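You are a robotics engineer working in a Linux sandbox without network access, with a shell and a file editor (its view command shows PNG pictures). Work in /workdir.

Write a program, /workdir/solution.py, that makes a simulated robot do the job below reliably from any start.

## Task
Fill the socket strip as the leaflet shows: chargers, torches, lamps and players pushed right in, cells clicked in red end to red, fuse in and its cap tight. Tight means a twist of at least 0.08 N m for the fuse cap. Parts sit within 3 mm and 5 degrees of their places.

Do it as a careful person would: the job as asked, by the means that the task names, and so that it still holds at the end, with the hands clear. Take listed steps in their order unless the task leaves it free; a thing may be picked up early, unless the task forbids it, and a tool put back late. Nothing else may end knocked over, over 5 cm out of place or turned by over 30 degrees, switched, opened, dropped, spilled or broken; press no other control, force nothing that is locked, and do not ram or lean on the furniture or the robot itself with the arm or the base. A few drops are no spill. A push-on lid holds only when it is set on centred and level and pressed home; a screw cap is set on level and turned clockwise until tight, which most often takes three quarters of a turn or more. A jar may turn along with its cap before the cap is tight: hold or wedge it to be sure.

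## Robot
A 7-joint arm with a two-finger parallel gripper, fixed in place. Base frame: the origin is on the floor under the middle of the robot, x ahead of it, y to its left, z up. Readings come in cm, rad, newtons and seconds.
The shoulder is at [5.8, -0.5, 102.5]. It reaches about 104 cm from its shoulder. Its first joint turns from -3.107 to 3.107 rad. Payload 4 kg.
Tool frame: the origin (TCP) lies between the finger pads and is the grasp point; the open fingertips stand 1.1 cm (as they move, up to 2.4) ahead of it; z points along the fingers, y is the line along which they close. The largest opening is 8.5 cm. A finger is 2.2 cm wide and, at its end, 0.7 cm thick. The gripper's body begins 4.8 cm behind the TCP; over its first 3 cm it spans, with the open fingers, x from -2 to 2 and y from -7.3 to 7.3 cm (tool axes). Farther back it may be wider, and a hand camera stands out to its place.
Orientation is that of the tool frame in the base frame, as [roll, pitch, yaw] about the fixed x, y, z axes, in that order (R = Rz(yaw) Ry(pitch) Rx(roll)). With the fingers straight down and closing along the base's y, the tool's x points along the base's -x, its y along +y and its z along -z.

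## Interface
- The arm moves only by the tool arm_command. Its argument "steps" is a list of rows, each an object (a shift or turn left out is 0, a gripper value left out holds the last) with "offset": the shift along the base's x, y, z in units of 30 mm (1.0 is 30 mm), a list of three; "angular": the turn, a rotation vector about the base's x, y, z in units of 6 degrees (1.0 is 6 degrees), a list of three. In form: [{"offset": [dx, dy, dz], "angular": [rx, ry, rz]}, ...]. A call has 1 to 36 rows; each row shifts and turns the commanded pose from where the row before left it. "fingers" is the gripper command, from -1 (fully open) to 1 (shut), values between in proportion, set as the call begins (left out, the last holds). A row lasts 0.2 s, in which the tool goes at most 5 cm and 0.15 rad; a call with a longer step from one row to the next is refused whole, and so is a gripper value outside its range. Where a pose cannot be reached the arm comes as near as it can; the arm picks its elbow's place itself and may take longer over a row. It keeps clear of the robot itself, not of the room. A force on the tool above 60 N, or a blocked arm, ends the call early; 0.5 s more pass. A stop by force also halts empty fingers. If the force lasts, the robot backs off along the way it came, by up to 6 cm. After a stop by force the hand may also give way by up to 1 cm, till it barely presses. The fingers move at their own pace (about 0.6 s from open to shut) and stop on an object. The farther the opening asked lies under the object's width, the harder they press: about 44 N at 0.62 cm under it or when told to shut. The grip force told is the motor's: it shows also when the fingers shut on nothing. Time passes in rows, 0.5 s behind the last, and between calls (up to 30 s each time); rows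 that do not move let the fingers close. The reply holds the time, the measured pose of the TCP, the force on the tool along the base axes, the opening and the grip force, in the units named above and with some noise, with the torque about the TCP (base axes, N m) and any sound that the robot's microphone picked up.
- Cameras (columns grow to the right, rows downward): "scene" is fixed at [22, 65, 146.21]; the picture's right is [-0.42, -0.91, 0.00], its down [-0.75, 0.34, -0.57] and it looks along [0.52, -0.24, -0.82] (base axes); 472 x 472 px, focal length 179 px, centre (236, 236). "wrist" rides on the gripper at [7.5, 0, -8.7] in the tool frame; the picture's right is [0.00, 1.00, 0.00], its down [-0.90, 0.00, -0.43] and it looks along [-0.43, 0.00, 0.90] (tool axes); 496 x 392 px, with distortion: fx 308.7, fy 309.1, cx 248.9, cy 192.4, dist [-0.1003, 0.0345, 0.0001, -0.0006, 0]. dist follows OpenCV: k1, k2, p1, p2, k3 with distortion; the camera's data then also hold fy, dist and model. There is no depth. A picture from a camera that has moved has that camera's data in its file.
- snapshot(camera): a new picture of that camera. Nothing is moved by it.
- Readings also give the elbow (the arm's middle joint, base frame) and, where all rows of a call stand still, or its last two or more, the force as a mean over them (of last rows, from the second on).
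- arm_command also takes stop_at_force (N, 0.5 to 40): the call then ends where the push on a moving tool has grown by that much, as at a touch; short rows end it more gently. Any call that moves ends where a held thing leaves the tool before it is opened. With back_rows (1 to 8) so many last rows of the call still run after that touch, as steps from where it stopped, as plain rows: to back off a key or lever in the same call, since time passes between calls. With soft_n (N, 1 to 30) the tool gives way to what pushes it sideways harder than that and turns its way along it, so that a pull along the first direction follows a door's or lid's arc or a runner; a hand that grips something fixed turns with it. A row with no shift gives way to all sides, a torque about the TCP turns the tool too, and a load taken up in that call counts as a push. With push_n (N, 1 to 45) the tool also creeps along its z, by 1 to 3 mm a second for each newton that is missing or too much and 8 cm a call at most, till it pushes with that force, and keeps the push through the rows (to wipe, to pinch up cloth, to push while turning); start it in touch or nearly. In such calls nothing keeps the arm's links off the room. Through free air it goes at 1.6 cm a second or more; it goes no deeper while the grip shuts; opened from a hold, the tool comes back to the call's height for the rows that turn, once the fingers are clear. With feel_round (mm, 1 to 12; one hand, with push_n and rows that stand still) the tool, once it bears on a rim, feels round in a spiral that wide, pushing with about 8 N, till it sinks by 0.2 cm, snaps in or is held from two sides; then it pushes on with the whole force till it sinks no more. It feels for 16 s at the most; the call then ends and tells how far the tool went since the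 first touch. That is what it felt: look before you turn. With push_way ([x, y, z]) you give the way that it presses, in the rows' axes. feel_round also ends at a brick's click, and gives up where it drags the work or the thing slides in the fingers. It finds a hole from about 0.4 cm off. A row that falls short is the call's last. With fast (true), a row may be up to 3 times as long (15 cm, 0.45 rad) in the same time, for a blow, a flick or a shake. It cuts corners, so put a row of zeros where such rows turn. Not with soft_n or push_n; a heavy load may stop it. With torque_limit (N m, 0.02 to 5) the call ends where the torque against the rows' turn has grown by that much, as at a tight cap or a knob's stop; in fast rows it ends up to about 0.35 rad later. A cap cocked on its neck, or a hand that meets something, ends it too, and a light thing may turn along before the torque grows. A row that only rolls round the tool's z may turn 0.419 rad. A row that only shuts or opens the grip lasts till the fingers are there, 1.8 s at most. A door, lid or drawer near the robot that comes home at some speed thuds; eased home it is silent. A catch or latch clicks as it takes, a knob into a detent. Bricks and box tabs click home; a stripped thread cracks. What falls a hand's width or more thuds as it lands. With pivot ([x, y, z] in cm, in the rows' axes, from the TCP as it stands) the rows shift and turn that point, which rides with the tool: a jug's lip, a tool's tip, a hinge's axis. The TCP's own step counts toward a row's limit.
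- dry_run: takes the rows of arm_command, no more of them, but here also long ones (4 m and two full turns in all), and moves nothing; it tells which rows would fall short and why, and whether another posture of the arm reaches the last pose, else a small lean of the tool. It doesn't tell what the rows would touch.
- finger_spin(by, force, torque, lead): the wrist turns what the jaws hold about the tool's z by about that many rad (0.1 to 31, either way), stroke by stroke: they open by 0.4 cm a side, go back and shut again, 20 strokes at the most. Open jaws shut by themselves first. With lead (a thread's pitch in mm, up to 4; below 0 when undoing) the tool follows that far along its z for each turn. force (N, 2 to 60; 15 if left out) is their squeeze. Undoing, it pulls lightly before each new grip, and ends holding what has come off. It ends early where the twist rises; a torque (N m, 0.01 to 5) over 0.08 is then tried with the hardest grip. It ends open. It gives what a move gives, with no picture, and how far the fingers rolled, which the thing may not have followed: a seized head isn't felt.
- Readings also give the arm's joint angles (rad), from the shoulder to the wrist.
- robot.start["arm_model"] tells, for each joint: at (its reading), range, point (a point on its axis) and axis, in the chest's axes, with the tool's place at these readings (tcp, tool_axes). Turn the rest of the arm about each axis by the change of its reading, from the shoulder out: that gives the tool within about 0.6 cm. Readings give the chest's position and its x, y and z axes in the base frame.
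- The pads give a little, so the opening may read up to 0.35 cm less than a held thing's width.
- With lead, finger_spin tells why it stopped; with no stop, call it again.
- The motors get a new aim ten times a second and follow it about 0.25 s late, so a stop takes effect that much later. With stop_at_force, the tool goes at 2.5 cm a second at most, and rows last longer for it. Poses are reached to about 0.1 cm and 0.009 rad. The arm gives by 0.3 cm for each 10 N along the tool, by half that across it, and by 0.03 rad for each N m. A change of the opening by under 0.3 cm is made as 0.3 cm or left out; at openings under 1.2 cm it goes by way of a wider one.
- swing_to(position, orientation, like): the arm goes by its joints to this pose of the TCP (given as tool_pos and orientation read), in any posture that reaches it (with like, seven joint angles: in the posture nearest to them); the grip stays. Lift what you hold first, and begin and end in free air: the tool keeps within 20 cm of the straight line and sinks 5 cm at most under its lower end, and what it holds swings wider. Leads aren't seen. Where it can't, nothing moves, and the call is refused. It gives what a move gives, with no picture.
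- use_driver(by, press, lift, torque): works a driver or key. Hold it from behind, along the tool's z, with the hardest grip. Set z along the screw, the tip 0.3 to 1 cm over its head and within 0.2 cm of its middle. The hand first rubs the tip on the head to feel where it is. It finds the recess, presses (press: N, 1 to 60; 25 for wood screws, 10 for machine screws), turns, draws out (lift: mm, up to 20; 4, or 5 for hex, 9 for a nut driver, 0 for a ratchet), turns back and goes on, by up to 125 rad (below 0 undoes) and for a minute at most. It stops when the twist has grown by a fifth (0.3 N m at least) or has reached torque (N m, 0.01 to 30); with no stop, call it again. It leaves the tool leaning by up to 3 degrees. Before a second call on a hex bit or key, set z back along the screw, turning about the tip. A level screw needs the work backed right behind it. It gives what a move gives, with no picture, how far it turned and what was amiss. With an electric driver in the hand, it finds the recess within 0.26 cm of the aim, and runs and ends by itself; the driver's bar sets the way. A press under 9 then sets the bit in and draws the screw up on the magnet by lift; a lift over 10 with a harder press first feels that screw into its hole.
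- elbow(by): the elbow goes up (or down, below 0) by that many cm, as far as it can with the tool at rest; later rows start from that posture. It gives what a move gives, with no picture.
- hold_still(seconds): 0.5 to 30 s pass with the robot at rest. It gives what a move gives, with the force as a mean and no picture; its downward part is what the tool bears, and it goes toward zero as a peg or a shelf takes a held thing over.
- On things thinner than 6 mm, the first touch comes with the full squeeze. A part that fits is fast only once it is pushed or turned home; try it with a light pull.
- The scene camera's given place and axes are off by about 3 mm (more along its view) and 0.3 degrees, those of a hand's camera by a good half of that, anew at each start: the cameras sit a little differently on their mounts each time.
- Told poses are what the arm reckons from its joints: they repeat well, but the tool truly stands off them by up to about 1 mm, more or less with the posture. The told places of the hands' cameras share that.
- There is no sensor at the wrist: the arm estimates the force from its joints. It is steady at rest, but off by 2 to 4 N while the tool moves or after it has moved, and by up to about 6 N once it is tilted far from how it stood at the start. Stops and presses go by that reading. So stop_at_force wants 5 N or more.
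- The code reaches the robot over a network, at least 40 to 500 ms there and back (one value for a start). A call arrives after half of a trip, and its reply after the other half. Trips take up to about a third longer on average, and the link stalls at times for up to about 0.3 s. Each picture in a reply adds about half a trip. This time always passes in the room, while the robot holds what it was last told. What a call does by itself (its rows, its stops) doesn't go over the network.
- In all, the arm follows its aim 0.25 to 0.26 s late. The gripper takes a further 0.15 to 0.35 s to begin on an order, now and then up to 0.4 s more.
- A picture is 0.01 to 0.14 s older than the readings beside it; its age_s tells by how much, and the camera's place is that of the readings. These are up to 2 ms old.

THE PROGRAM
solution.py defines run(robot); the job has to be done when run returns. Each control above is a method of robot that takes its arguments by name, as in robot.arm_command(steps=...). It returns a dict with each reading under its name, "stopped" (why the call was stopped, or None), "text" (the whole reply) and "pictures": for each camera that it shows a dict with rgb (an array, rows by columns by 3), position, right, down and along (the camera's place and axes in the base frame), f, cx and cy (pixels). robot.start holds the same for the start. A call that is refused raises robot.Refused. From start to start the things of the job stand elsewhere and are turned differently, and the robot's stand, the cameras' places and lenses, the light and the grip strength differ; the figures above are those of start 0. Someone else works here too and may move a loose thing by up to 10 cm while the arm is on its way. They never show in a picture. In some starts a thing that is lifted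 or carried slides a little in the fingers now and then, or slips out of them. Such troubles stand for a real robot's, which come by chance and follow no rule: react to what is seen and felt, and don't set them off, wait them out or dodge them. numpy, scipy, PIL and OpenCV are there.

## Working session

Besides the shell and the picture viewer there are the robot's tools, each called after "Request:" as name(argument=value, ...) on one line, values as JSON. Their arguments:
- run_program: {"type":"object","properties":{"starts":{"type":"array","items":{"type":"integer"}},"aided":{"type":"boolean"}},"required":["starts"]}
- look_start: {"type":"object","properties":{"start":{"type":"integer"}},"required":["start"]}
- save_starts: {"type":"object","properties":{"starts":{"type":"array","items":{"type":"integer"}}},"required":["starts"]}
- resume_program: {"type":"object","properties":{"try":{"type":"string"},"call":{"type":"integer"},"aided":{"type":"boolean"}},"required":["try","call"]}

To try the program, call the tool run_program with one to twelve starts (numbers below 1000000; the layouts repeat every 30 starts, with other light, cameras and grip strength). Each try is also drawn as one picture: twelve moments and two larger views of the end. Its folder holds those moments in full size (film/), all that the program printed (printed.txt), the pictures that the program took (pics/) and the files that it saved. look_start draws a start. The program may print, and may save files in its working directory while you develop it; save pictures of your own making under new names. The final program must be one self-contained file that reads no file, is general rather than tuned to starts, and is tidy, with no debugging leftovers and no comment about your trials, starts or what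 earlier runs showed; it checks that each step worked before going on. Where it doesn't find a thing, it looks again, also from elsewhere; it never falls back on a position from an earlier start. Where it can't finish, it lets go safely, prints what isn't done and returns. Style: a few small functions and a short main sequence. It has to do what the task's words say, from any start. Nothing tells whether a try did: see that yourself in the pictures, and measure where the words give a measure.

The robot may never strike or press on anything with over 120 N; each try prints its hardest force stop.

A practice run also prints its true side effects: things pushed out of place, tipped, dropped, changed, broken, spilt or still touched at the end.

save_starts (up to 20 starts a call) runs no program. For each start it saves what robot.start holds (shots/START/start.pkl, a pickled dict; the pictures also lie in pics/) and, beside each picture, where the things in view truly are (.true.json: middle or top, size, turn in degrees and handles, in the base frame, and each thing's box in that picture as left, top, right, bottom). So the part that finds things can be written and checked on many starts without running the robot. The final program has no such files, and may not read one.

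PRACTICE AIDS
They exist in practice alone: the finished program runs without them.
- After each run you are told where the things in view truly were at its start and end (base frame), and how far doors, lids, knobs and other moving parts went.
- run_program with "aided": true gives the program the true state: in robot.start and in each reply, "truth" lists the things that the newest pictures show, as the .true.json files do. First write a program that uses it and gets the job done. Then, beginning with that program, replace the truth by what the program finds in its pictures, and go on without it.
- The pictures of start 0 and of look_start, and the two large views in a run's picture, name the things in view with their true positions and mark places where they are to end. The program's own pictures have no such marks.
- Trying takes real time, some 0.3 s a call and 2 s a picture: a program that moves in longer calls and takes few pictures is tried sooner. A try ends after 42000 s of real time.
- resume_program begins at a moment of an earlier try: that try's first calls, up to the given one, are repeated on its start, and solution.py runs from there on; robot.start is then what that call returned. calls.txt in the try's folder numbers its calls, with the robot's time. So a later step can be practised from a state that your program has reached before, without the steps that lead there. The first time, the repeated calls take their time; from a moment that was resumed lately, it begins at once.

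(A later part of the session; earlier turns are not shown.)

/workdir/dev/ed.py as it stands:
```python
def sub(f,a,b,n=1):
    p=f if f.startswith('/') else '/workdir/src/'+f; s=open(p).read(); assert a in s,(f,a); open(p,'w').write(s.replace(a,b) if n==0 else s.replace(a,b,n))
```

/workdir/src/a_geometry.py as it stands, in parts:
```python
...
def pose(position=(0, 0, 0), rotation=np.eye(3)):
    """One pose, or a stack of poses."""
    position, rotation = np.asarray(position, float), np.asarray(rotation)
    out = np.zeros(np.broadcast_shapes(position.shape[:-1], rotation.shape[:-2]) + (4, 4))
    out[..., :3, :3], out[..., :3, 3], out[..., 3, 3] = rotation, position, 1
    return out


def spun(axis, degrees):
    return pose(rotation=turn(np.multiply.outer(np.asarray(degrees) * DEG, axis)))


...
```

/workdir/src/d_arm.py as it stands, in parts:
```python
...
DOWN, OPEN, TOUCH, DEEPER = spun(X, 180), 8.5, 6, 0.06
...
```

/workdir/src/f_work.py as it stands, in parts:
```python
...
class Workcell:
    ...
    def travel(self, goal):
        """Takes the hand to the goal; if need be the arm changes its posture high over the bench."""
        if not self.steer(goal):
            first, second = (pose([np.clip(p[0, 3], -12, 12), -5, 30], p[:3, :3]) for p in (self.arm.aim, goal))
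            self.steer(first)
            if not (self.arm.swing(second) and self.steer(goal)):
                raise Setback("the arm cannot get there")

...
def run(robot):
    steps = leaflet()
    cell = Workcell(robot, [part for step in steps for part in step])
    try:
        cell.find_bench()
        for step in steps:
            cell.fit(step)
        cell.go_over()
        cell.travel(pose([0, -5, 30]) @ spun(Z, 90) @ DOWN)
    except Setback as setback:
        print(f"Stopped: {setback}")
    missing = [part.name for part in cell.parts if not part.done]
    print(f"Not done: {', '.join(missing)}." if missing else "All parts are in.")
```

```bash
cd /workdir && cat src/d_arm.py src/e_plan.py; cat dev/build.py
```

```text
# ---------------------------------------------------------------- the arm

DOWN, OPEN, TOUCH, DEEPER = spun(X, 180), 8.5, 6, 0.06
TAPS = np.array([(0.25, 0), (-0.25, 0), (0, 0)] + sorted(
    [(0.125 * i, 0.2 * j) for i, j in product(range(-6, 7), range(-2, 3)) if (i + j) % 2 == 0 and (j or abs(i) > 2)],
    key=lambda offset: np.hypot(offset[0], 1.7 * offset[1]))[:26])


def heading(tools):
    """The yaw in degrees of a tool that points more or less down."""
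    return np.degrees(np.arctan2(tools[..., 1, 0] + tools[..., 0, 1], tools[..., 0, 0] - tools[..., 1, 1]))


class Linkage:
    """The arm's joints, in the base frame."""

    def __init__(self, start):
        model = start["arm_model"]
        chest = pose(start["chest position"], np.array(start["chest axes"]).T)
        points, self.range = apply(chest, [*model["point"], model["tcp"]]), np.array(model["range"])
        self.shoulder = np.append(points[0, :2], points[1, 2])
        chain = [self.shoulder, points[3], points[5], points[7]]
        self.upper, self.lower, self.hand = np.linalg.norm(np.diff(chain, axis=0), axis=1)

    def to_wrist(self, tools):
        """From the shoulder to the wrist's centre."""
        return tools[..., :3, 3] - self.hand * tools[..., :3, 2] - self.shoulder

    def within_reach(self, tools):
        """The poses, drawn level toward the shoulder as far as they are out of reach."""
        wrist, longest = self.to_wrist(tools), abs(self.upper + self.lower * np.exp(0.22j))
        excess = np.linalg.norm(wrist[..., :2], axis=-1, keepdims=True) - np.sqrt(longest ** 2 - wrist[..., 2:] ** 2)
        return pose(-unit(wrist * [1, 1, 0]) * excess.clip(0)) @ tools

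    def roll(self, tools):
        """In degrees: the arm's direction, and how far the hand is turned from it."""
        x, y, _ = np.moveaxis(self.to_wrist(tools), -1, 0)
        direction = np.degrees(np.arctan2(y, x))
        return direction, (heading(tools) - direction + 180) % 360 - 180

    def postures(self, tools):
        """The elbow-up joint angles for tool poses, and how many rad they keep from their limits."""
        x, y, z = np.moveaxis(self.to_wrist(tools), -1, 0)
        span = np.sqrt(x * x + y * y + z * z)
        elbow = np.arccos(np.clip((span ** 2 - self.upper ** 2 - self.lower ** 2) / (2 * self.upper * self.lower), -1, 1))
        lift = np.arctan2(np.hypot(x, y), z) - np.arctan2(self.lower * np.sin(elbow), self.upper + self.lower * np.cos(elbow))
        swing = np.arctan2(y, x)
        wrist = (spun(Y, -(lift + elbow) / DEG) @ spun(Z, -swing / DEG) @ tools @ spun(Z, 180))[..., :3, :3]
        joints = np.stack([swing, lift, 0 * lift, elbow, -np.arctan2(wrist[..., 1, 2], wrist[..., 0, 2]),
                           np.arccos(np.clip(wrist[..., 2, 2], -1, 1)), -np.arctan2(wrist[..., 2, 1], -wrist[..., 2, 0])], axis=-1)
        slack = np.minimum(joints - self.range[:, 0], self.range[:, 1] - joints)
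        slack[..., 3] = np.minimum(slack[..., 3], elbow - 0.25)
        return joints, slack.min(-1)


def between(start, goal, step):
    """Evenly spaced poses that lead from one pose to another, the first left out."""
    shift, twist = goal[:3, 3] - start[:3, 3], turn_vector(goal[:3, :3] @ start[:3, :3].T)
    count = int(np.ceil(max(np.linalg.norm(shift) / step, np.linalg.norm(twist) / 0.12, 1)))
    shares = np.arange(1, count + 1)[:, None] / count
    return pose(start[:3, 3] + shares * shift, turn(shares * twist) @ start[:3, :3])


class Setback(Exception):
    """A step did not go as planned."""


class Arm:
    """Moves the tool. Its poses are in the bench frame."""

    def __init__(self, robot):
        self.robot, self.reply, self.link = robot, robot.start, Linkage(robot.start)
        self.bench, self.commanded, self.heard = np.eye(4), self.told(), ""

    def told(self):
        return pose(self.reply["tool_pos"], Rotation.from_euler("xyz", self.reply["orientation"]).as_matrix())

    @property
    def tool(self):
        return inverse(self.bench) @ self.told()

    @property
    def aim(self):
        return inverse(self.bench) @ self.commanded

    @property
    def width(self):
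        return self.reply["width"]

    @property
    def clicked(self):
        return "snap" in self.heard

    @property
    def out_of_reach(self):
        return any("reach" in key for key in self.reply) or "reach" in str(self.reply["stopped"])

    def within_reach(self, tools):
        return inverse(self.bench) @ self.link.within_reach(self.bench @ tools)

    def call(self, control, goal, **arguments):
        """Runs one of the robot's controls; tells whether the tool got to the goal, a pose in the base frame."""
        try:
            self.reply = control(**arguments)
        except self.robot.Refused as refusal:
            raise Setback(f"the robot refused a move ({refusal})") from None
        self.heard += str(self.reply.get("heard", ""))
        there = goal is not None and not self.reply["stopped"] and not self.out_of_reach
        self.commanded = goal if there else self.told()
        return there

    def follow(self, poses, **options):
        """Leads the tool through the poses; tells whether it got to the last."""
        for part in np.array_split(self.link.within_reach(self.bench @ poses), (len(poses) + 35) // 36):
            path = np.concatenate([self.commanded[None], part])
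            twists = turn_vector(path[1:, :3, :3] @ np.swapaxes(path[:-1, :3, :3], 1, 2))
            rows = [{"offset": (shift / 3).tolist(), "angular": (twist / DEG / 6).tolist()}
                    for shift, twist in zip(np.diff(path[:, :3, 3], axis=0), twists)]
            if not self.call(self.robot.arm_command, part[-1], steps=rows, **options):
                return False
        return True

    def move(self, goal, step=2.5, **options):
        return self.follow(between(self.aim, goal, step), **options)

    def travel(self, poses):
        """Like follow, through free air; on the way the elbow is raised whenever it has drifted down."""
        for part in np.array_split(poses, (len(poses) + 19) // 20):
            if not self.follow(part):
                return False
            if abs(self.reply["joint angles"][2]) > 0.75:
                self.call(self.robot.elbow, None, by=30)
                self.move(part[-1])
        return True

    def swing(self, goal):
        goal = self.link.within_reach(self.bench @ goal)
        return self.call(self.robot.swing_to, goal, position=goal[:3, 3].tolist(), like=self.link.postures(goal)[0].tolist(),
                         orientation=Rotation.from_matrix(goal[:3, :3]).as_euler("xyz").tolist())

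    def grip(self, width):
        self.follow(self.aim[None], fingers=float(np.clip(1 - 2 * width / OPEN, -1, 1)))

    def lower(self, goal, gently):
        """Goes straight to the goal and stops at a touch. Before the slow last stretch it corrects its aim."""
        back = (self.aim - goal)[:3, 3]
        near = pose(unit(back) * np.clip(np.linalg.norm(back) - 0.7, 0, gently)) @ goal
        if not self.follow(np.concatenate([between(self.aim, near, 0.5), [near]]), stop_at_force=TOUCH):
            return False
        self.commanded = self.told()
        return self.follow(np.concatenate([between(self.aim, near, 0.5), between(near, goal, 0.17)]), stop_at_force=TOUCH)

    def tap(self, touch):
        """Lifts, goes over the pose and presses lightly past it; gives the height at which the tool is held up."""
        over = raised(touch, 0.6)
        self.follow(np.array([raised(self.aim, over[2, 3] - self.aim[2, 3])] * 2 + [over] * 2))
        self.move(raised(touch, -0.5), 0.3)
        return self.tool[2, 3]

    def seek(self, goal):
        """From a touch over the goal, taps round about till one spot lets the held part in deeper, and stays there."""
        across = unit(np.cross(goal[:3, 1], Z))
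        touches = pose(TAPS @ [across, np.cross(Z, across)]) @ raised(goal, self.tool[2, 3] - goal[2, 3])
        heights = []
        for touch in touches:
            heights.append(self.tap(touch))
            rim = np.sort(heights)[-2:].mean() - DEEPER
            if len(heights) > 2 and min(heights) < rim and (heights[-1] < rim or self.tap(touches[np.argmin(heights)]) < rim):
                return
        self.tap(touches[np.argmin(heights)])

    def feel_round(self):
        """Lets the robot feel, with a light push, for the hole or the neck that the held part fits; ends at a touch."""
        self.call(self.robot.arm_command, None, steps=[{}] * 3, push_n=8, feel_round=4, push_way=[0, 0, -1])
        self.move(raised(self.aim, -2.5), 0.2, stop_at_force=TOUCH)

    def press(self, force, lowest=0):
        """Pushes straight down, ever harder up to the force, down to the lowest height, or till a click, and tells
        whether one came. The arm bends under the push, so it eases off toward where it began."""
        start = self.tool
        for _ in range(16):
            push = self.reply["ft_force"][2]
            if self.clicked or push > force or self.tool[2, 3] < lowest:
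                break
            if not self.move(raised(self.aim, -0.5 if push < force - 10 else -0.25), 0.17):
                break
        self.move(pose([*start[:2, 3], self.tool[2, 3]], self.aim[:3, :3]), 0.5)
        return self.clicked


# ---------------------------------------------------------------- planning

GAP, ASKEW, EXTRA_MOVE, STROKE = 0.35, 8, 7, 6
FURNITURE = pile(pile(np.zeros(MAP_SIZE, np.float32), STANDS, np.eye(4)), STRIP, np.eye(4))
NEIGHBOURS = np.float32(1.9 * (MAP_X > NEIGHBOURS_X))
HAND = np.float32(np.vstack([WRIST.surface(2.0)] + [fingers(width).surface(1.3) for width in (0.6, 4.5, OPEN)]))
HAND_HULL = HAND[ConvexHull(HAND).vertices]
VIEW_TURNS = np.array([spun(Z, yaw) @ spun(X, roll) @ spun(Y, pitch) @ DOWN for yaw, roll, pitch
                       in product(range(0, 360, 15), range(-40, 41, 10), range(-40, 41, 10))])
SHUT, SHOVES = -2 * GAP, VIEW_TURNS.reshape(24, -1, 4, 4)[::3].reshape(-1, 4, 4) @ pose(-Z * finger_reach(0))
SHOVES[:, 2, 3] += abs(SHOVES[:, 2, :2]) @ [1.1, 0.7] - 0.15


@lru_cache(maxsize=None)
def hand_points(width):
    """Points on the fingers as they close on a part of this width, and on the rest of the hand."""
    shut, apart = fingers(width), fingers(width + 2 * GAP)
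    ends, base = np.vstack([shut.surface(0.6), apart.surface(0.45)]), finger_reach(width) - 3.6
    rest = apart.surface(1.0)
    return np.float32(ends[ends[:, 2] > base]), np.float32(np.vstack([rest[rest[:, 2] < base], WRIST.surface(1.6)]))


def room(tools, points, *maps):
    """For each height map and each pose of the tool: how far the points that it carries stay over the map."""
    rows = [np.zeros((len(maps), 0))]
    for first in range(0, len(tools), 200):
        carried = apply(np.float32(tools[first:first + 200]), points)
        cells = np.ravel_multi_index(map_cells(carried), MAP_SIZE)
        rows.append([(carried[..., 2] - heights.take(cells)).min(1) for heights in maps])
    return np.hstack(rows)


def way_out(tool):
    """The direction nearest to straight up in which the fingers can leave a part."""
    return unit(Z - tool[:3, 1] * tool[2, 1])


def hover(tool, way, points, heights):
    """The first pose from the tool's along the way at which the points are well clear."""
    poses = pose(np.outer(np.arange(2, 22, 0.5), way)) @ tool
    return poses[np.argmax(room(poses, points, padded(heights, 1.3))[0] > 0)]


def wall_room(tools):
    return tools[:, 0, 3] + (tools[:, 0, :3] @ HAND_HULL.T).min(1) - WALL_X


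def posture_costs(arm, tools):
    """Infinite out of reach, at the wall, or where the wrist would flip; rising near those limits."""
    (joints, slack), (_, roll) = arm.link.postures(arm.bench @ tools), arm.link.roll(arm.bench @ tools)
    sideways, bend, spin = joints[:, 4:].T
    costs = 8 * (0.25 - slack).clip(0) + (spin / 1.8) ** 2 + 0.5 * sideways ** 2 + 10 * (0.45 - bend).clip(0)
    wrist_free = (abs(sideways) < 2) & (bend > 0.22) & (abs(spin) < 2.8) & (abs(spin - roll * DEG) < 3)
    return np.where((slack > 0.02) & wrist_free & (wall_room(tools) > 0), costs, np.inf)


class Cramped(Setback):
    """The hand has no room to take a part."""


class Planner:
    """Weighs the ways of taking a part and putting it down among the obstacles; a bold one makes do with less room."""

    def __init__(self, arm, kind, heights, bold=False):
        self.arm, self.kind, self.heights, self.leniency = arm, kind, heights, 7 * bold
        self.maps = [padded(heights, margin) for margin in ((0, 0.2, 0.3, 1.3) if bold else (0.08, 0.25, 0.5, 1.3))]

    def costs(self, tools, widths, lean):
        """The cost of each pose of the hand round a part; infinite where it leans too far, is out of reach or collides."""
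        leans, slants = np.degrees(np.arccos(-tools[:, 2, 2].clip(-1, 1))), np.degrees(np.arcsin(abs(tools[:, 2, 1]).clip(0, 1)))
        costs = np.where((leans < lean + self.leniency) & (slants < 33 + self.leniency), 5 * (leans / lean) ** 2 + (slants / 15) ** 2, np.inf)
        i = np.flatnonzero(costs < np.inf)
        costs[i] += np.maximum(posture_costs(self.arm, tools[i]), posture_costs(self.arm, raised(tools[i], 7)))
        for width in np.unique(widths):
            for points, maps, penalties in zip(hand_points(width), (self.maps[:3], self.maps[2:]), ((np.inf, 3, 1), (np.inf, 1.5))):
                i = np.flatnonzero((costs < np.inf) & (widths == width))
                costs[i] += np.where(room(tools[i], points, *maps).T < 0, penalties, 0).sum(1)
        return costs

    def holds(self, at, grasps, widths, final):
        """The tool's poses and their costs, by twin and by grasp, for the part at a pose."""
        tools = raised(at, final * self.kind.drop) @ self.kind.twins[:, None] @ grasps
        costs = self.costs(tools.reshape(-1, 4, 4), np.tile(widths, len(tools)), self.kind.lean if final else 63)
        costs = costs.reshape(tools.shape[:2])
        if final and self.kind is KINDS["cap"]:
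            costs = np.max([np.roll(costs, step, 0) for step in range(STROKE + 1)], 0)
        return tools, costs

    def free_seats(self):
        loose = padded(np.float32(self.heights > FURNITURE), 0.6) - 0.6
        points = np.float32(self.kind.shape.surface(0.7))
        return [seat for seat in self.kind.seats if not loose[map_cells(apply(seat, points))].any()]

    def table_places(self, rests):
        """Poses on the bare table, at the spots that are farthest from everything else."""
        bare = (self.heights == 0) & (MAP_Y > TABLE_FRONT + 0.5) & (MAP_X > WALL_X + 2)
        space = cv2.distanceTransform(np.uint8(bare), cv2.DIST_L2, 5) * MAP_STEP
        left, places, shape = space * (MAP_Y < 10), [], self.kind.shape
        for _ in range(10):
            x, y = MAP_X.flat[left.argmax()], MAP_Y.flat[left.argmax()]
            left[np.hypot(MAP_X - x, MAP_Y - y) < 5] = 0
            for yaw, rest in product(range(0, 360, 45), rests):
                at = pose([x, y, 0]) @ spun(Z, yaw) @ pose(-apply(rest, shape.middle) * [1, 1, 0]) @ rest
                if space[map_cells(apply(at, shape.surface(0.7)))].min() > 1.0:
                    places.append(at)
        return places

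    def way_station(self, at, in_hand, width):
        """Where to put a held part down for a new grasp: in a seat, on the table, or at last just as it is held."""
        as_held = raised(at, -apply(at, self.kind.shape.corners)[:, 2].min())
        for places in (self.free_seats(), self.table_places(self.kind.lying), self.table_places([as_held])):
            costs = [self.holds(place, inverse(in_hand)[None], [width], False)[1].min() for place in places]
            if min(costs, default=np.inf) < np.inf:
                return places[np.argmin(costs)]
        raise Setback("there is no room to put it down")

    def takings(self, at):
        """For each grasp: the tool's pose, the part's pose in the hand, and the cost. In a cramped place the hand may
        come a little askew; the fingers then straighten the part as they close."""
        grasps, widths, _ = self.kind.grasps
        stances = nudged(at, self.kind.shape.middle, np.outer([0, -ASKEW, ASKEW], [0, 0, 0, 0, 0, DEG]))
        tools, costs = map(np.concatenate, zip(*(self.holds(stance, grasps, widths, False) for stance in stances)))
        costs[len(self.kind.twins):] += 5
        best, each = costs.argmin(0), np.arange(len(grasps))
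        return tools[best, each], inverse(tools[best, each]) @ stances[best // len(self.kind.twins)], costs[best, each]

    def first_move(self, at, goal, whim):
        """The grasp (the tool's pose, the part's pose in the hand, its width) and where to put the part: at its goal or,
        if no one grasp serves for that, at a place on the way."""
        (grasps, widths, own), (tools, in_hands, taking) = self.kind.grasps, self.takings(at)
        own = own + whim(len(own))
        onward, places = self.holds(goal, grasps, widths, True)[1].min(0), np.tile(goal, (len(own), 1, 1))
        taking = taking + own
        for layer, stages in enumerate((self.free_seats, lambda: self.table_places(self.kind.lying))):
            if (taking + onward).min() < taking.min() + EXTRA_MOVE * (layer + 1.5) or taking.min() == np.inf:
                break
            stages = [(stage, self.holds(stage, grasps, widths, False)[1].min(0)) for stage in stages()]
            for _ in range(layer + 1):
                for stage, costs, rest in [(stage, costs, (costs + own + onward).min()) for stage, costs in stages]:
                    total = costs + rest + EXTRA_MOVE + whim(1)
                    places[total < onward], onward = stage, np.minimum(total, onward)
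        best = (taking + onward).argmin()
        if taking[best] + onward[best] == np.inf:
            raise Cramped("there is no way to take it")
        return (tools[best], in_hands[best], widths[best]), places[best]

    def can_take(self, at):
        return self.takings(at)[2].min() < np.inf

    def fingertips(self, point):
        """The best pose in which the shut fingers touch the point from above."""
        tools = pose(point) @ SHOVES
        costs = self.costs(tools, np.full(len(tools), SHUT), 25)
        if costs.min() == np.inf:
            raise Cramped("there is no way to press on it")
        return tools[costs.argmin()]

    def shove(self, at, whim):
        """The first and last pose of the shut fingers in a stroke that slides the part, best to where it can be taken."""
        shape, options = self.kind.shape, []
        body, middle = np.float32(apply(at, shape.surface(0.3))), apply(at, shape.middle)
        beside = Planner(self.arm, self.kind, pile(self.heights.copy(), shape, at), bold=True)
        alone, ground = Planner(self.arm, self.kind, self.heights, bold=True), cv2.erode(self.heights, np.ones((5, 5)))
        for way in spun(Z, np.arange(0, 360, 45))[:, :3, 0]:
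            gaps = np.array(list(product((1.3, 2.2), np.arange(-0.9, 1, 0.3))))
            tips = middle + ((body - middle) @ way).min() * way + gaps @ [-way, np.cross(Z, way)]
            starts = (pose(tips)[:, None] @ SHOVES).reshape(-1, 4, 4)
            costs = beside.costs(starts, np.full(len(starts), SHUT), 50) + np.repeat(abs(gaps).sum(1) * 2, len(SHOVES))
            for length in range(2, 36, 2):
                starts, costs, slide = starts[costs < np.inf], costs[costs < np.inf], pose(way * length)
                if not len(starts) or room(slide[None], body, ground)[0, 0] < -0.2 or middle[1] + way[1] * length < TABLE_FRONT + 2:
                    break
                costs = np.maximum(costs, alone.costs(slide @ starts, np.full(len(starts), SHUT), 50))
                start, free = starts[costs.argmin()], costs.min() < np.inf and self.can_take(slide @ at)
                options.append((costs.min() + length / 3 + 25 * (not free) + whim(1)[0], start, pose(way * (length + 1)) @ start))
                if free:
                    break
        cost, *stroke = min(options, key=lambda option: option[0], default=[np.inf])
        if cost == np.inf:
            raise Setback("there is no way to get at it")
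        return stroke


def vantage(arm, points, distance, wanted, heights, screens, other):
    """The tool's pose from which the camera sees the points best: about as far off and as turned as wanted, and not
    along the same line as the other view."""
    target, shares = points.mean(0), np.array([1, 1.2, 1.45])
    tools = pose(target) @ VIEW_TURNS @ pose(-apply(CAMERA, np.outer(shares * distance, Z)))[:, None]
    costs = ((swing_angle(tools, wanted) / 25) ** 2 + 6 * (shares[:, None] - 1)).ravel()
    tools = tools.reshape(-1, 4, 4)
    eyes = (tools @ CAMERA)[:, :3, 3]
    costs += posture_costs(arm, tools)
    if other is not None:
        costs += ((35 - angle(eyes - target, other.pose[:3, 3] - target)).clip(0) / 8) ** 2
    i = np.argsort(costs)[:500]
    hidden = 1 - in_sight(points, eyes[i, None], screens).mean(1)
    costs = np.where(room(tools[i], HAND, padded(heights, 1.8))[0] > 0, costs[i] + 12 * hidden, np.inf)
    if costs.min() == np.inf:
        raise Setback("there is no place to look from")
    return tools[i[costs.argmin()]]


def glide(arm, goal):
    """Poses from the tool's to the goal, both included. The hand turns the way that its wrist allows, and it leans
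    less on the way if the wrist would else come straight."""
    ends = np.array([arm.aim, goal])
    yaws = heading(ends)
    leans = turn_vector((ends @ inverse(spun(Z, yaws) @ DOWN))[:, :3, :3])
    yaws[1] = yaws[0] + np.diff(arm.link.roll(arm.bench @ ends)).sum()
    twist = np.ptp(yaws) * DEG + np.linalg.norm(leans[1] - leans[0])
    count = int(max(np.linalg.norm((goal - arm.aim)[:3, 3]) / 2, twist / 0.11)) + 2
    for righting in (0, 0.5, 1):
        tilts = np.linspace(*leans, count) * (1 - righting * np.sin(np.linspace(0, np.pi, count)))[:, None]
        path = pose(np.linspace(*ends[:, :3, 3], count), turn(tilts)) @ spun(Z, np.linspace(*yaws, count)) @ DOWN
        sideways, bend = arm.link.postures(arm.bench @ path)[0][:, 4:6].T
        if abs(sideways).max() < 2.2 and bend.min() > min(0.4, *bend[[0, -1]] - 0.05):
            break
    return path


def ridge(needs):
    """The lowest profile over the needs and their neighbours that rises once and falls once."""
    needs = maximum_filter1d(needs.clip(0), 3)
    return np.minimum(np.maximum.accumulate(needs), np.maximum.accumulate(needs[::-1])[::-1])


def route(arm, goal, points, heights):
    """Poses that lead the tool to the goal: off the wall, within reach, and no higher than clears everything."""
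    path, clear = glide(arm, goal), padded(heights, 1.25)
    for _ in range(3):
        path[:, 0, 3] += ridge(-wall_room(path))
        path = arm.within_reach(path)
        path[:, 2, 3] += ridge(-room(path, points, clear)[0])
    return np.concatenate([between(a, b, 2.6) for a, b in zip([arm.aim, *path], [*path, goal]) if not np.allclose(a, b)] + [[goal]])
import glob,sys
s=''.join(open(f).read() for f in sorted(glob.glob('/workdir/src/*.py')))
for extra in sys.argv[1:]: s+=open(f'/workdir/dev/{extra}.py').read()
open('/workdir/solution.py','w').write(s); compile(s,'solution.py','exec'); print(len(s.splitlines()),'lines')
```

```bash
cd /workdir && python - <<'E'
import sys; sys.path.insert(0,'dev')
from ed import sub
sub('src/f_work.py','cell.travel(pose([0, -5, 30]) @ spun(Z, 90) @ DOWN)','cell.travel(pose([0, 0, 32]) @ spun(Z, 90) @ spun(Y, -25) @ DOWN)')
E
grep -n "cell.travel" src/f_work.py; cat dev/ed.py; cat src/c_vision.py src/cb_bench.py | head -460
```

```text
450:        cell.travel(pose([0, -5, 30]) @ spun(Z, 90) @ DOWN)
def sub(f,a,b,n=1):
    p=f if f.startswith('/') else '/workdir/src/'+f; s=open(p).read(); assert a in s,(f,a); open(p,'w').write(s.replace(a,b) if n==0 else s.replace(a,b,n))


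# ---------------------------------------------------------------- the height map

MAP_CORNER, MAP_SIZE, MAP_STEP = np.array([-50.0, -22.0]), (1050, 540), 0.1
MAP_X, MAP_Y = np.float32(np.indices(MAP_SIZE) * MAP_STEP + MAP_CORNER[:, None, None])


def map_cells(points):
    cells = ((points[..., :2] - np.float32(MAP_CORNER)) / MAP_STEP + 0.5).astype(np.int32)
    return np.clip(cells[..., 0], 0, MAP_SIZE[0] - 1), np.clip(cells[..., 1], 0, MAP_SIZE[1] - 1)


def pile(heights, shape, at, tones=None):
    """Raises the height map to the top of the shape; notes in 'tones' how bright it is from above."""
    for (colour, corners), planes in zip(shape.solids, np.split(shape.planes @ inverse(at), shape.first[1:])):
        i, j = map_cells(apply(at, corners))
        patch = np.s_[i.min():i.max() + 1, j.min():j.max() + 1]
        x, y = (np.float32(np.mgrid[patch]).T * MAP_STEP + MAP_CORNER).T
        top, bottom = np.full(x.shape, np.inf), np.full(x.shape, -np.inf)
        for a, b, c, d in planes:
            level = -(a * x + b * y + d) / np.copysign(max(abs(c), 1e-4), c)
            np.minimum(top, level, out=top) if not np.signbit(c) else np.maximum(bottom, level, out=bottom)
        higher = (top > bottom) & (top > heights[patch])
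        heights[patch][higher] = top[higher]
        if tones is not None:
            tones[patch][higher] = COLOURS[colour][1][0]
    return heights


def padded(heights, margin):
    size = 2 * int(round(margin / MAP_STEP)) + 1
    return cv2.dilate(heights, cv2.getStructuringElement(cv2.MORPH_ELLIPSE, (size, size))) + margin


def in_sight(points, eye, heights):
    """Whether the line from each point to the eye stays over the height map."""
    line = points[..., None, :] + unit(eye - points)[..., None, :] * np.geomspace(0.3, 12, 20)[:, None]
    return (line[..., 2] + 0.1 > heights[map_cells(line)]).all(-1)


# ---------------------------------------------------------------- seeing

# A colour has a spread, and runs from its lit to its shaded tint. A tint is (brightness, red over green,
# green over blue), in logarithms and relative to the white of the strip. Steel also mirrors any other tint.
COLOURS = {
    "white": (0.05, (0.15, -0.02, -0.04), (-0.6, 0.06, 0.15)),
    "grey": (0.05, (-0.3, -0.04, -0.08), (-1.15, 0.08, 0.22)),
    "black": (0.06, (-1.0, -0.04, -0.08), (-2.1, 0.15, 0.3)),
    "hole": (0.1, (-1.15, 0.0, 0.0), (-2.2, 0.16, 0.3)),
    "void": (0.15, (-2.4, 0.1, 0.2), (-2.8, 0.05, 0.1)),
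    "steel": (0.09, (0.1, -0.06, -0.12), (-0.85, 0.15, 0.25)),
    "brass": (0.16, (-0.45, 0.2, 0.85), (-1.4, 0.3, 1.0)),
    "brown": (0.06, (-0.45, 0.2, 0.22), (-1.4, 0.3, 0.5)),
    "teal": (0.14, (-0.5, -0.6, -0.09), (-1.1, -0.65, 0.05), (-1.9, -0.8, 0.15)),
    "purple": (0.11, (-0.5, 0.18, -0.5), (-1.2, 0.3, -0.48), (-1.9, 0.48, -0.7)),
    "red": (0.12, (-0.4, 0.65, -0.08), (-0.85, 1.02, 0.1), (-1.6, 0.78, 0.3)),
    "green": (0.12, (-0.4, -0.45, 0.25), (-0.85, -0.68, 0.5), (-1.6, -0.3, 0.62)),
    "blue": (0.1, (-0.55, -0.35, -0.68), (-1.4, -0.1, -0.15)),
    "pink": (0.09, (-0.1, 0.48, -0.32), (-1.05, 0.57, 0.06)),
    "orange": (0.11, (-0.4, 0.57, 0.68), (-1.3, 0.66, 0.8)),
    "yellow": (0.12, (-0.2, 0.13, 0.7), (-0.8, 0.21, 1.55), (-1.5, 0.28, 1.05)),
    "wood": (0.06, (-0.2, 0.08, 0.15), (-1.6, 0.16, 0.35)),
    "table": (0.05, (-0.4, 0.1, 0.08), (-1.8, 0.16, 0.2)),
    "shadow": (0.08, (-1.3, 0.2, 0.5), (-1.9, 0.32, 1.0)),
    "wall": (0.07, (-0.35, 0.2, 0.7), (-1.0, 0.25, 0.85))}
TINT_CORNER, TINT_STEP, TINT_SIZE = np.array([-2.8, -1.3, -1.1]), np.array([0.1, 0.03, 0.05]), (36, 92, 64)
DIRECTIONS = sphere(260)
SKIN_POINTS, EDGE_POINTS, BORDER = 64, 72, 24
TRUST_RESTING, TRUST_SEATED, TRUST_PLACED, TRUST_UNMOVED, TRUST_ASTRAY = 1.2, 1.3, 1.5, 1.15, 0.85


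def colour_table():
    """For each colour and each tint: how sure it is that the tint is this colour and not the background."""
    tints, likeness = np.indices(TINT_SIZE).reshape(3, -1).T * TINT_STEP + TINT_CORNER, {}
    for name, (scatter, *course) in COLOURS.items():
        scale = np.array([0.25, scatter, 1.7 * scatter])
        course = np.linspace(course[:-1], course[1:], 30).reshape(-1, 3)
        likeness[name] = (1 + KDTree(course / scale).query(tints / scale)[0] ** 2 / 8) ** -5
    background = 0.03 + 0.7 * likeness["table"] + 0.4 * likeness["wood"] + 0.5 * (likeness["wall"] + likeness["shadow"])
    return np.float32([np.maximum(own / (own + background), 0.5 * (name == "steel")) for name, own in likeness.items()])


COLOUR_TABLE = colour_table()


def colour_numbers(shape):
    return np.array([list(COLOURS).index(colour) for colour, _ in shape.solids])


class View:
    """A picture without its lens distortion. Its camera's 'pose' is in the bench frame."""

    def __init__(self, picture):
        rows, columns = picture["rgb"].shape[:2]
        lens = np.array([[picture["f"], 0, picture["cx"]], [0, picture.get("fy", picture["f"]), picture["cy"]], [0, 0, 1]])
        self.lens = lens + np.outer([BORDER, BORDER, 0], Z)
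        x, y = cv2.initUndistortRectifyMap(lens, np.array(picture.get("dist", [0] * 5), float), None, self.lens,
                                           (columns + 2 * BORDER, rows + 2 * BORDER), cv2.CV_32FC1)
        self.rgb = cv2.remap(np.float32(picture["rgb"]), x, y, cv2.INTER_CUBIC, borderMode=cv2.BORDER_REPLICATE).clip(0)
        self.free = np.uint8((x > 2) & (y > 2) & (x < columns - 3) & (y < rows - 3))
        self.free[[0, -1]] = self.free[:, [0, -1]] = 0
        axes = np.column_stack([picture["right"], picture["down"], picture["along"]])
        self.pose = self.told = pose(picture["position"], Rotation.from_matrix(axes).as_matrix())

    def balance(self, white):
        logs = np.log(cv2.GaussianBlur(self.rgb, (0, 0), 0.6) / np.float32(white) + 0.04)
        tints = logs @ np.float32([[1 / 3, 1, 0], [1 / 3, -1, 1], [1 / 3, 0, -1]])
        cells = np.round((tints - TINT_CORNER) / TINT_STEP).astype(int)
        self.codes = np.ravel_multi_index(np.moveaxis(cells, -1, 0), TINT_SIZE, mode="clip").astype(np.int32)
        self.tints = tints * np.float32([1, 1, 0.7])
        self.roots = np.sqrt(self.rgb / np.float32(white))

    def without(self, solids, margin):
        """A copy in which what the solids hide, and a margin of pixels round it, is not free."""
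        view = copy(self)
        view.free = self.free.copy()
        for solid in (apply(inverse(self.pose), points) for points in solids):
            rays = (solid / np.maximum(solid[:, 2:], 0.5)) @ self.lens.T
            rim = cv2.convexHull(np.int32(rays[:, :2].round()))
            cv2.fillConvexPoly(view.free, rim, 0)
            cv2.polylines(view.free, [rim], True, 0, 2 * margin)
        return view

    def project(self, points):
        rays = apply(np.float32(self.lens @ inverse(self.pose)[:3]), points)
        return rays[..., :2] / np.maximum(rays[..., 2:], 1e-3)

    def pixels(self, spots):
        """Indices into the flattened picture; spots outside it fall on its rim, which is never free."""
        rows, columns = self.free.shape
        return (np.clip(spots[..., 1] + 0.5, 0, rows - 1).astype(np.int32) * columns
                + np.clip(spots[..., 0] + 0.5, 0, columns - 1).astype(np.int32))

    def shows(self, points):
        return self.free.take(self.pixels(self.project(points))) > 0


@lru_cache(maxsize=None)
def template(shape, direction):
    """What the shape shows from one of the DIRECTIONS: skin and edge points, the edges' sides, the colours, and
    which edges are on its outline."""
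    eye = shape.middle + DIRECTIONS[direction] * 25
    skin, facing, skin_solid = shape.faces(eye)
    edge, _, side, edge_solid = shape.outline(eye)
    i, j = spread(facing, SKIN_POINTS)[0], spread(np.ones(len(edge)), EDGE_POINTS)[0]
    sides = np.vstack([0 * skin[i], -side[j], side[j]])
    colours = colour_numbers(shape)[np.concatenate([skin_solid[i], edge_solid[j]])]
    outermost = ~shape.hides(2 * (edge[j] + 0.1 * side[j]) - eye, eye)
    return np.float32(np.vstack([skin[i], edge[j], edge[j]])), np.float32(sides), colours, outermost


def agreement(shape, poses, views, step=0.13, heights=None):
    """From 0 to 1 for each pose: the shape's colours are where they should be, and change across its edges."""
    sums, counts, edges = np.zeros((2, len(poses))), np.zeros((2, len(poses))), np.s_[:, SKIN_POINTS:]
    for view in views:
        eyes = np.einsum("nji,nj->ni", poses[:, :3, :3], view.pose[:3, 3] - poses[:, :3, 3]) - shape.middle
        used, which = np.unique((np.float32(eyes) @ np.float32(DIRECTIONS.T)).argmax(1), return_inverse=True)
        points, sides, colours, outermost = (np.array(column) for column in zip(*(template(shape, d) for d in used)))
        points = apply(np.float32(poses), (points + step * sides)[which])
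        pixels = view.pixels(view.project(points))
        inner, outer = pixels[:, :-EDGE_POINTS], pixels[:, -EDGE_POINTS:]
        match = COLOUR_TABLE[colours[which], view.codes.take(inner)]
        tints = view.tints.reshape(-1, 3)
        contrast = tints.take(inner[edges], 0) - tints.take(outer, 0)
        contrast = np.einsum("nmk,nmk->nm", contrast, contrast)
        beyond = COLOUR_TABLE[colours[which][edges], view.codes.take(outer)] * outermost[which]
        match[edges] = (0.25 + 0.75 * match[edges]) * (1 - 0.6 * beyond ** 2) * contrast / (contrast + 0.04)
        weight = view.free.take(inner) * (20 / np.linalg.norm(eyes, axis=1, keepdims=True))
        if heights is not None:
            weight *= in_sight(points[:, :-EDGE_POINTS], view.pose[:3, 3], heights)
        sums += np.add.reduceat(match * weight, [0, SKIN_POINTS], axis=1).T
        counts += np.add.reduceat(weight, [0, SKIN_POINTS], axis=1).T
    return np.sqrt(((sums + 2) / (counts + 10)).prod(0))


def edge_misses(shape, at, view, reach, heights):
    """The shape's edges against the nearest edges in the picture: for each point its place, the pixels
    that it should move, and the pixels that it moves by for each cm along the bench's axes."""
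    eye = view.pose[:3, 3]
    points, along, side, solid = shape.outline(apply(inverse(at), eye))
    points, along, side = apply(at, points), along @ at[:3, :3].T, side @ at[:3, :3].T
    spots = view.project(points)
    across = unit(view.project(points + 0.01 * along) - spots)[:, ::-1] * [1, -1]
    gain = np.stack([((view.project(points + 0.01 * axis) - spots) * across).sum(1) * 100 for axis in (X, Y, Z)], 1)
    outward = np.sign((gain * side).sum(1, keepdims=True))
    steps = np.arange(-reach - 2, reach + 2.01, 0.25)
    lines = np.float32(spots[:, None] + (across * outward)[:, None] * steps[:, None])
    pixels = view.pixels(lines)
    keep = view.free.take(pixels).all(1) & (True if heights is None else in_sight(points, eye, heights))
    if not keep.any():
        return np.zeros((0, 3)), np.zeros(0), np.zeros((0, 3))
    profile = cv2.remap(view.roots, lines[keep], None, cv2.INTER_CUBIC)
    slope = np.linalg.norm(profile[:, 4:] - profile[:, :-4], axis=2)
    before, here, after = slope[:, 5:-7], slope[:, 6:-6], slope[:, 7:-5]
    own = COLOUR_TABLE[colour_numbers(shape)[solid[keep], None], view.codes.take(pixels[keep])]
    polarity = 0.3 + own[:, :-16] * (1 - 0.5 * own[:, 16:])
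    merit = ((here >= before) & (here >= after) & (here > 0.025)) * np.minimum(here, 0.15) * polarity
    best = np.arange(len(merit)), (merit * np.exp(-0.5 * (steps[8:-8] / reach) ** 2)).argmax(1)
    bend = np.maximum(2 * here[best] - before[best] - after[best], 1e-6)
    misses = steps[8:-8][best[1]] + 0.125 * (after[best] - before[best]) / bend
    found = merit[best] > 0
    return points[keep][found], misses[found], (gain * outward)[keep][found]


def twist_rows(points, gain, centre):
    return np.hstack([gain, np.cross(points - centre, gain)])


def robust_solve(rows, misses, scale, stiffness, drift):
    """The change that fits most of the misses, held back by a prior from which we have already drifted."""
    change = np.zeros(rows.shape[1])
    for width in (3 * scale, 2 * scale, scale, scale, scale):
        weighted = rows.T / (1 + ((misses - rows @ change) / width) ** 2) ** 2 / (1 + scale ** 2)
        change = np.linalg.solve(weighted @ rows + stiffness, weighted @ misses - stiffness @ drift)
    return change


def leeway(shift, degrees, axes=np.eye(3)):
    """The stiffness of a prior that leaves so much play along and about the axes."""
    both = np.kron(np.eye(2), axes)
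    return both @ np.diag(np.concatenate([np.ones(3) * shift, np.ones(3) * degrees * DEG]) ** -2.0) @ both.T


def refine(shape, at, views, stiffness, heights=None, reaches=(4, 3, 2, 1.5)):
    """The pose nearby at which the shape's edges lie on those in the pictures."""
    drift = np.zeros(6)
    for reach in reaches:
        points, misses, gain = map(np.concatenate, zip(*(edge_misses(shape, at, v, reach, heights) for v in views)))
        change = robust_solve(twist_rows(points, gain, apply(at, shape.middle)), misses, 0.4 * reach, stiffness, drift)
        at, drift = nudged(at, shape.middle, change), drift + change
    return at


def distinct(shape, poses, scores, count, apart):
    """The best of the poses, no two of them with all corners nearer to each other than 'apart'."""
    probes, chosen, scores = apply(poses, shape.middle + np.diag(np.ptp(shape.corners, axis=0) / 2)), [], scores.copy()
    while len(chosen) < count and scores.max() > 0:
        chosen.append(scores.argmax())
        scores[np.linalg.norm(probes - probes[chosen[-1]], axis=2).max(1) < apart] = 0
    return poses[chosen]


def climb(shape, poses, views, play, rng, axes=np.eye(3)):
    """Moves each pose by shrinking random steps to where it agrees best with the pictures."""
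    blur = min(0.35, 0.3 * np.ptp(shape.corners, axis=0).min())
    for share in np.geomspace(1, 0.2, 8):
        changes = rng.normal(size=(len(poses), 40, 6)) * play * share @ np.kron(np.eye(2), axes.T)
        changes[:, 0] = 0
        tries = nudged(poses[:, None], shape.middle, changes).reshape(-1, 4, 4)
        scores = agreement(shape, tries, views, max(0.13, blur * share ** 0.6)).reshape(len(poses), -1)
        weights = np.exp((scores - scores.max(1, keepdims=True)) / (0.3 * scores.std(1, keepdims=True) + 1e-6))
        poses = nudged(poses, shape.middle, np.einsum("nm,nmk->nk", weights / weights.sum(1, keepdims=True), changes))
    return poses


def coloured_spots(kind, views, heights, area, count=10):
    """Places over the height map, within the area, round which all views show the colour of such a part."""
    colour, size, step = kind.colour, kind.size, min(0.7, kind.size / 2)
    grid = np.float32(np.moveaxis(np.mgrid[WALL_X:50:step, TABLE_FRONT:MAP_Y[area].max():step, step + 0.1:12:1.7 * step], 0, -1))
    total, seen = np.zeros(grid.shape[:3]), np.full(grid.shape[:3], 0.3)
    for view in views:
        match = COLOUR_TABLE[list(COLOURS).index(colour)].take(view.codes)
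        blur = 0.3 * size * view.lens[0, 0] / view.pose[2, 3]
        match = cv2.GaussianBlur(match, (0, 0), blur) - 0.6 * cv2.GaussianBlur(match, (0, 0), 2.5 * blur)
        pixels = view.pixels(view.project(grid))
        total += match.take(pixels) * view.free.take(pixels)
        seen += view.free.take(pixels)
    over = grid[..., 2] - padded(heights, 0.4 * step)[map_cells(grid)]
    scores, spots = total / seen * ((over > 0) & (over < 10 * step) & area[map_cells(grid)]), []
    while len(spots) < count and scores.max() > 0.06:
        spots.append(grid[np.unravel_index(scores.argmax(), scores.shape)])
        scores[np.linalg.norm(grid[..., :2] - spots[-1][:2], axis=-1) < 1 + 0.7 * size] = 0
    return spots


def at_rest(shape, poses, heights, ground):
    """From 0 to 1 for each pose: the shape neither floats over the ground nor is sunk in the heights."""
    points = apply(np.float32(poses), np.float32(shape.surface(shape.radius / 3)))
    cells = map_cells(points)
    floating = (points[..., 2] - ground[cells]).min(1).clip(0)
    return np.exp(-floating / 3) * (points[..., 2] > heights[cells] - 0.3).mean(1)


def settled(shape, at, heights):
    """The pose into which the shape sinks and tips under its weight."""
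    ground = cv2.erode(heights, np.ones((5, 5))) - 5 * (MAP_Y < TABLE_FRONT)
    for _ in range(3):
        points = apply(at, shape.surface(shape.radius / 10))
        rises = twist_rows(points, np.tile(Z, (len(points), 1)), apply(at, shape.middle))[:, 2:5]
        gaps = points[:, 2] - ground[map_cells(points)]
        near = (gaps > -0.7) & (gaps < 2)
        change = linprog([1, 0, 0], -rises[near], gaps[near], bounds=[(-1, 2), (-0.15, 0.15), (-0.15, 0.15)]).x
        at = nudged(at, shape.middle, np.array([0, 0, *change, 0]))
    return at


def laid(shape, at, views, heights):
    """The pose nearby at which the shape both rests and has its edges on those in the pictures."""
    for reaches in ((4, 3), (2, 1.5)):
        at = refine(shape, settled(shape, at, heights), views, leeway(np.array([0.3, 0.3, 0.01]), np.array([0.2, 0.2, 8])), heights, reaches)
    return at


def nearest_views(views, point):
    return sorted((v for v in views if v.shows(point)), key=lambda v: np.linalg.norm(v.pose[:3, 3] - point))[:3]


def fitted(shape, poses, views, heights):
    """The poses with their edges brought onto those in the pictures, the first two also at rest; each behind its agreement."""
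    free = np.array([refine(shape, at, views, leeway(0.3, 8), heights) for at in poses])
    poses = np.concatenate([free, [laid(shape, at, views, heights) for at in free[:2]]])
    scores = agreement(shape, poses, views, heights=heights) * at_rest(shape, poses, heights, padded(heights, 0.5))
    return list(zip(scores * np.where(np.arange(len(poses)) < len(free), 1, TRUST_RESTING), poses))


def scattered(kind, spot, level, rng, count=2400):
    """Random poses round the spot, on the table or at the level; in a third of them the part leans on something."""
    leans = turn(rng.normal(size=(count, 3)) * [0.45, 0.45, 0] * (rng.random((count, 1)) < 1 / 3))
    poses = spun(Z, rng.uniform(0, 360, count)) @ pose(rotation=leans) @ kind.rests[rng.integers(len(kind.rests), size=count)]
    poses[:, :2, 3] += spot[:2] - apply(poses, kind.anchor)[:, :2] + rng.normal(size=(count, 2)) * (0.2 + 0.15 * kind.size)
    poses[:, 2, 3] += rng.uniform(0, 1.2, count) + rng.choice([0, 0, level], count) - apply(poses, kind.shape.corners)[..., 2].min(1)
    return poses


def search(kind, spots, views, heights, rng):
    """Resting poses near the spots that agree with the pictures, each behind its agreement."""
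    shape, seeds, ground, results = kind.shape, [], padded(heights, 0.5), []
    for spot in spots:
        near, poses = nearest_views(views, spot), scattered(kind, spot, max(ground[map_cells(spot)] - 1.2, 0), rng)
        scores = agreement(shape, poses, near, 0.35) * at_rest(shape, poses, heights, ground)
        seeds.append((scores.max(), distinct(shape, poses, scores, 10, 0.5 * shape.radius), near))
    for first, poses, near in sorted(seeds, key=lambda seed: -seed[0])[:3]:
        if len(poses) and all(first > 0.6 * score for score, _ in results):
            poses = climb(shape, poses, near, np.array([0.4, 0.4, 0.4, 0.16, 0.16, 0.2]), rng)
            results += fitted(shape, distinct(shape, poses, agreement(shape, poses, near, heights=heights), 4, 0.5), near, heights)
    return results


def locate(kind, spots, seats, last, area, views, heights, rng):
    """The part's agreement with the pictures and its pose within the area. Each of the seats comes behind the trust
    in it. More is asked of a pose among the neighbour's things; of two as good, that near the last one wins."""
    def unmoved(at):
        return last is not None and np.linalg.norm(apply(at - last, shape.middle)) < 1.5

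    shape, results = kind.shape, search(kind, spots, views, heights, rng)
    if last is not None and (near := nearest_views(views, apply(last, shape.middle))):
        results += fitted(shape, [last], near, heights)
    results = [(score * TRUST_ASTRAY ** (apply(at, shape.middle)[0] > NEIGHBOURS_X), at) for score, at in results]
    for trust, at in seats:
        near = nearest_views(views, apply(at, shape.middle))
        if near and agreement(shape, at[None], near, 0.3, heights)[0] > 0.3:
            at = refine(shape, at, near, leeway(0.06, 1), heights)
            results.append((trust * agreement(shape, at[None], near, heights=heights)[0], at))
    results = [(score, at) for score, at in results if area[map_cells(apply(at, shape.middle))]]
    return max(results, key=lambda result: result[0] * TRUST_UNMOVED ** unmoved(result[1]), default=(0, None))


def seating(kind, goal, views, heights):
    """The pose of a part at its goal: the goal itself, unless the pictures plainly show it standing high or askew."""
    tilts = range(-kind.play, kind.play + 1, 2)
    lifts, about_x, about_y = np.array(list(product((0, 0.12, 0.35, 0.7), tilts, tilts))).T
    poses = pose(goal[:3, 3] + np.outer(lifts, Z)) @ spun(X, about_x) @ spun(Y, about_y) @ pose(rotation=goal[:3, :3])
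    scores, amiss = agreement(kind.shape, poses, views, heights=heights), (lifts > 0.3) | (np.hypot(about_x, about_y) > 3)
    return poses[scores.argmax()] if scores.max() > 1.03 * scores[~amiss].max() else goal


# ---------------------------------------------------------------- finding the bench

@lru_cache(maxsize=None)
def bench_pattern(spacing):
    """Points on and round the strip and the stands, and how bright they are."""
    heights, tones = np.zeros(MAP_SIZE, np.float32), np.full(MAP_SIZE, -1.0, np.float32)
    for shape in (STANDS, STRIP):
        pile(heights, shape, np.eye(4), tones)
    points = np.moveaxis(np.mgrid[-33:35:spacing, -14.6:17:spacing, 0:1], 0, -1).reshape(-1, 3)
    points = points[abs(points[:, 1]) > 2.5]
    points[:, 2] = padded(heights, 0.2)[map_cells(points)] - 0.2
    return np.float32(points), cv2.GaussianBlur(tones, (0, 0), 0.4 * spacing / MAP_STEP)[map_cells(points)]


def bench_likeness(benches, view, spacing):
    """How well the brightness in the picture follows the bench's pattern, for each pose of the bench."""
    points, tones = bench_pattern(spacing)
    blur = 0.4 * spacing * view.lens[0, 0] / (view.pose[2, 3] - TABLE_HEIGHT)
    light, scores = cv2.GaussianBlur(np.sqrt(view.rgb[..., 2]), (0, 0), blur), []
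    light -= 0.8 * cv2.GaussianBlur(light, (0, 0), blur * 12 / spacing)
    for chunk in np.array_split(np.float32(benches), len(benches) // 1000 + 1):
        pixels = view.pixels(view.project(apply(chunk, points)))
        free = np.float32(view.free.take(pixels))
        seen, wanted = ((values - (values * free).sum(1, keepdims=True) / (free.sum(1, keepdims=True) + 1e-6)) * free
                        for values in (light.take(pixels), tones))
        scores.append((seen * wanted).mean(1) / np.sqrt((seen ** 2).mean(1) + 0.1) / tones.std())
    return np.concatenate(scores)


def likely_bench(view, rng):
    """Where the view, posed in the base frame, looks most like a bench that faces the robot, and how much."""
    around, away, askew = np.mgrid[-180:180:2.5, 35:85:2.0, -48:49:6.0].reshape(3, -1)
    benches = spun(Z, around) @ pose(np.outer(away, Y) + TABLE_HEIGHT * Z) @ spun(Z, askew)
    scores = bench_likeness(benches, view, 2.0)
    for play, spacing in ((1.3, 1.5), (1.0, 1.0), (0.5, 1.0), (0.2, 0.5), (0.08, 0.5)):
        changes = nudged(np.eye(4), np.zeros(3), rng.normal(size=(20, 40, 6)) * play * [3, 0.8, 0, 0, 0, 0.025])
        benches = (benches[np.argsort(-scores)[:20], None] @ changes).reshape(-1, 4, 4)
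        scores = bench_likeness(benches, view, spacing)
    return benches[scores.argmax()], scores.max()


def strip_white(view):
    points = np.moveaxis(np.mgrid[-18:22:0.5, STRIP_Y - 1.5:STRIP_Y + 2.5:0.5, STRIP_TOP:5], 0, -1).reshape(-1, 3)
    return np.median(view.rgb.reshape(-1, 3)[view.pixels(view.project(points[view.shows(points)]))], axis=0)


def calibrated(views, bench, mount):
    """The bench's pose and the camera's true seat on its mount that bring the strip's edges onto those in the
    views, and the share of the edges that then fit."""
    stiffness, drift = np.zeros((12, 12)), np.zeros(12)
    stiffness[:6, :6], stiffness[6:, 6:] = leeway(np.array([1, 1, 0.002]), np.array([0.02, 0.02, 2])), leeway(0.2, 0.3)
    for reach in (8, 6, 4, 3, 2, 1.5, 1.5):
        rows, misses = [], []
        for view in views:
            view.pose = inverse(bench) @ view.told @ mount
            points, miss, gain = edge_misses(STRIP if reach > 3 else STRIP_MARKS, np.eye(4), view, reach, None)
            own = twist_rows(points, gain, view.pose[:3, 3]) @ np.kron(np.eye(2), view.pose[:3, :3])
            rows.append(np.hstack([twist_rows(points, gain, np.zeros(3)), -own]))
            misses.append(miss)
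        change = robust_solve(np.vstack(rows), np.concatenate(misses), 0.4 * reach, stiffness, drift)
        bench, mount = (p @ nudged(np.eye(4), np.zeros(3), c) for p, c in ((bench, change[:6]), (mount, change[6:])))
        drift += change
    for view in views:
        view.pose = inverse(bench) @ view.told @ mount
    return bench, mount, (abs(np.concatenate(misses)) < 0.6).mean()


def leaflet_foot(views):
    """For each x of the height map: the y at which the views no longer show the table but the leaflet's pale sheet."""
    floor = np.stack([MAP_X, MAP_Y, 0 * MAP_X], axis=-1)
    pale, seen = np.full(MAP_SIZE, 0.01), np.full(MAP_SIZE, 0.01)
    for view in views:
        pixels = view.pixels(view.project(floor))
        pale += COLOUR_TABLE[list(COLOURS).index("white")].take(view.codes.take(pixels)) * view.free.take(pixels)
        seen += view.free.take(pixels)
    sheet = cv2.blur(np.float32(pale / seen > 0.4) * (MAP_Y > LEAFLET_Y - 2), (41, 61)) > 0.5
    foot = np.where(sheet, MAP_Y, MAP_Y.max()).min(1)
    return minimum_filter1d(foot, 31).clip(LEAFLET_Y)[:, None]Traceback (most recent call last):
  File "<stdin>", line 3, in <module>
  File "/workdir/dev/ed.py", line 2, in sub
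    p=f if f.startswith('/') else '/workdir/src/'+f; s=open(p).read(); assert a in s,(f,a); open(p,'w').write(s.replace(a,b) if n==0 else s.replace(a,b,n))
                                                       ~~~~^^^
FileNotFoundError: [Errno 2] No such file or directory: '/workdir/src/src/f_work.py'
```

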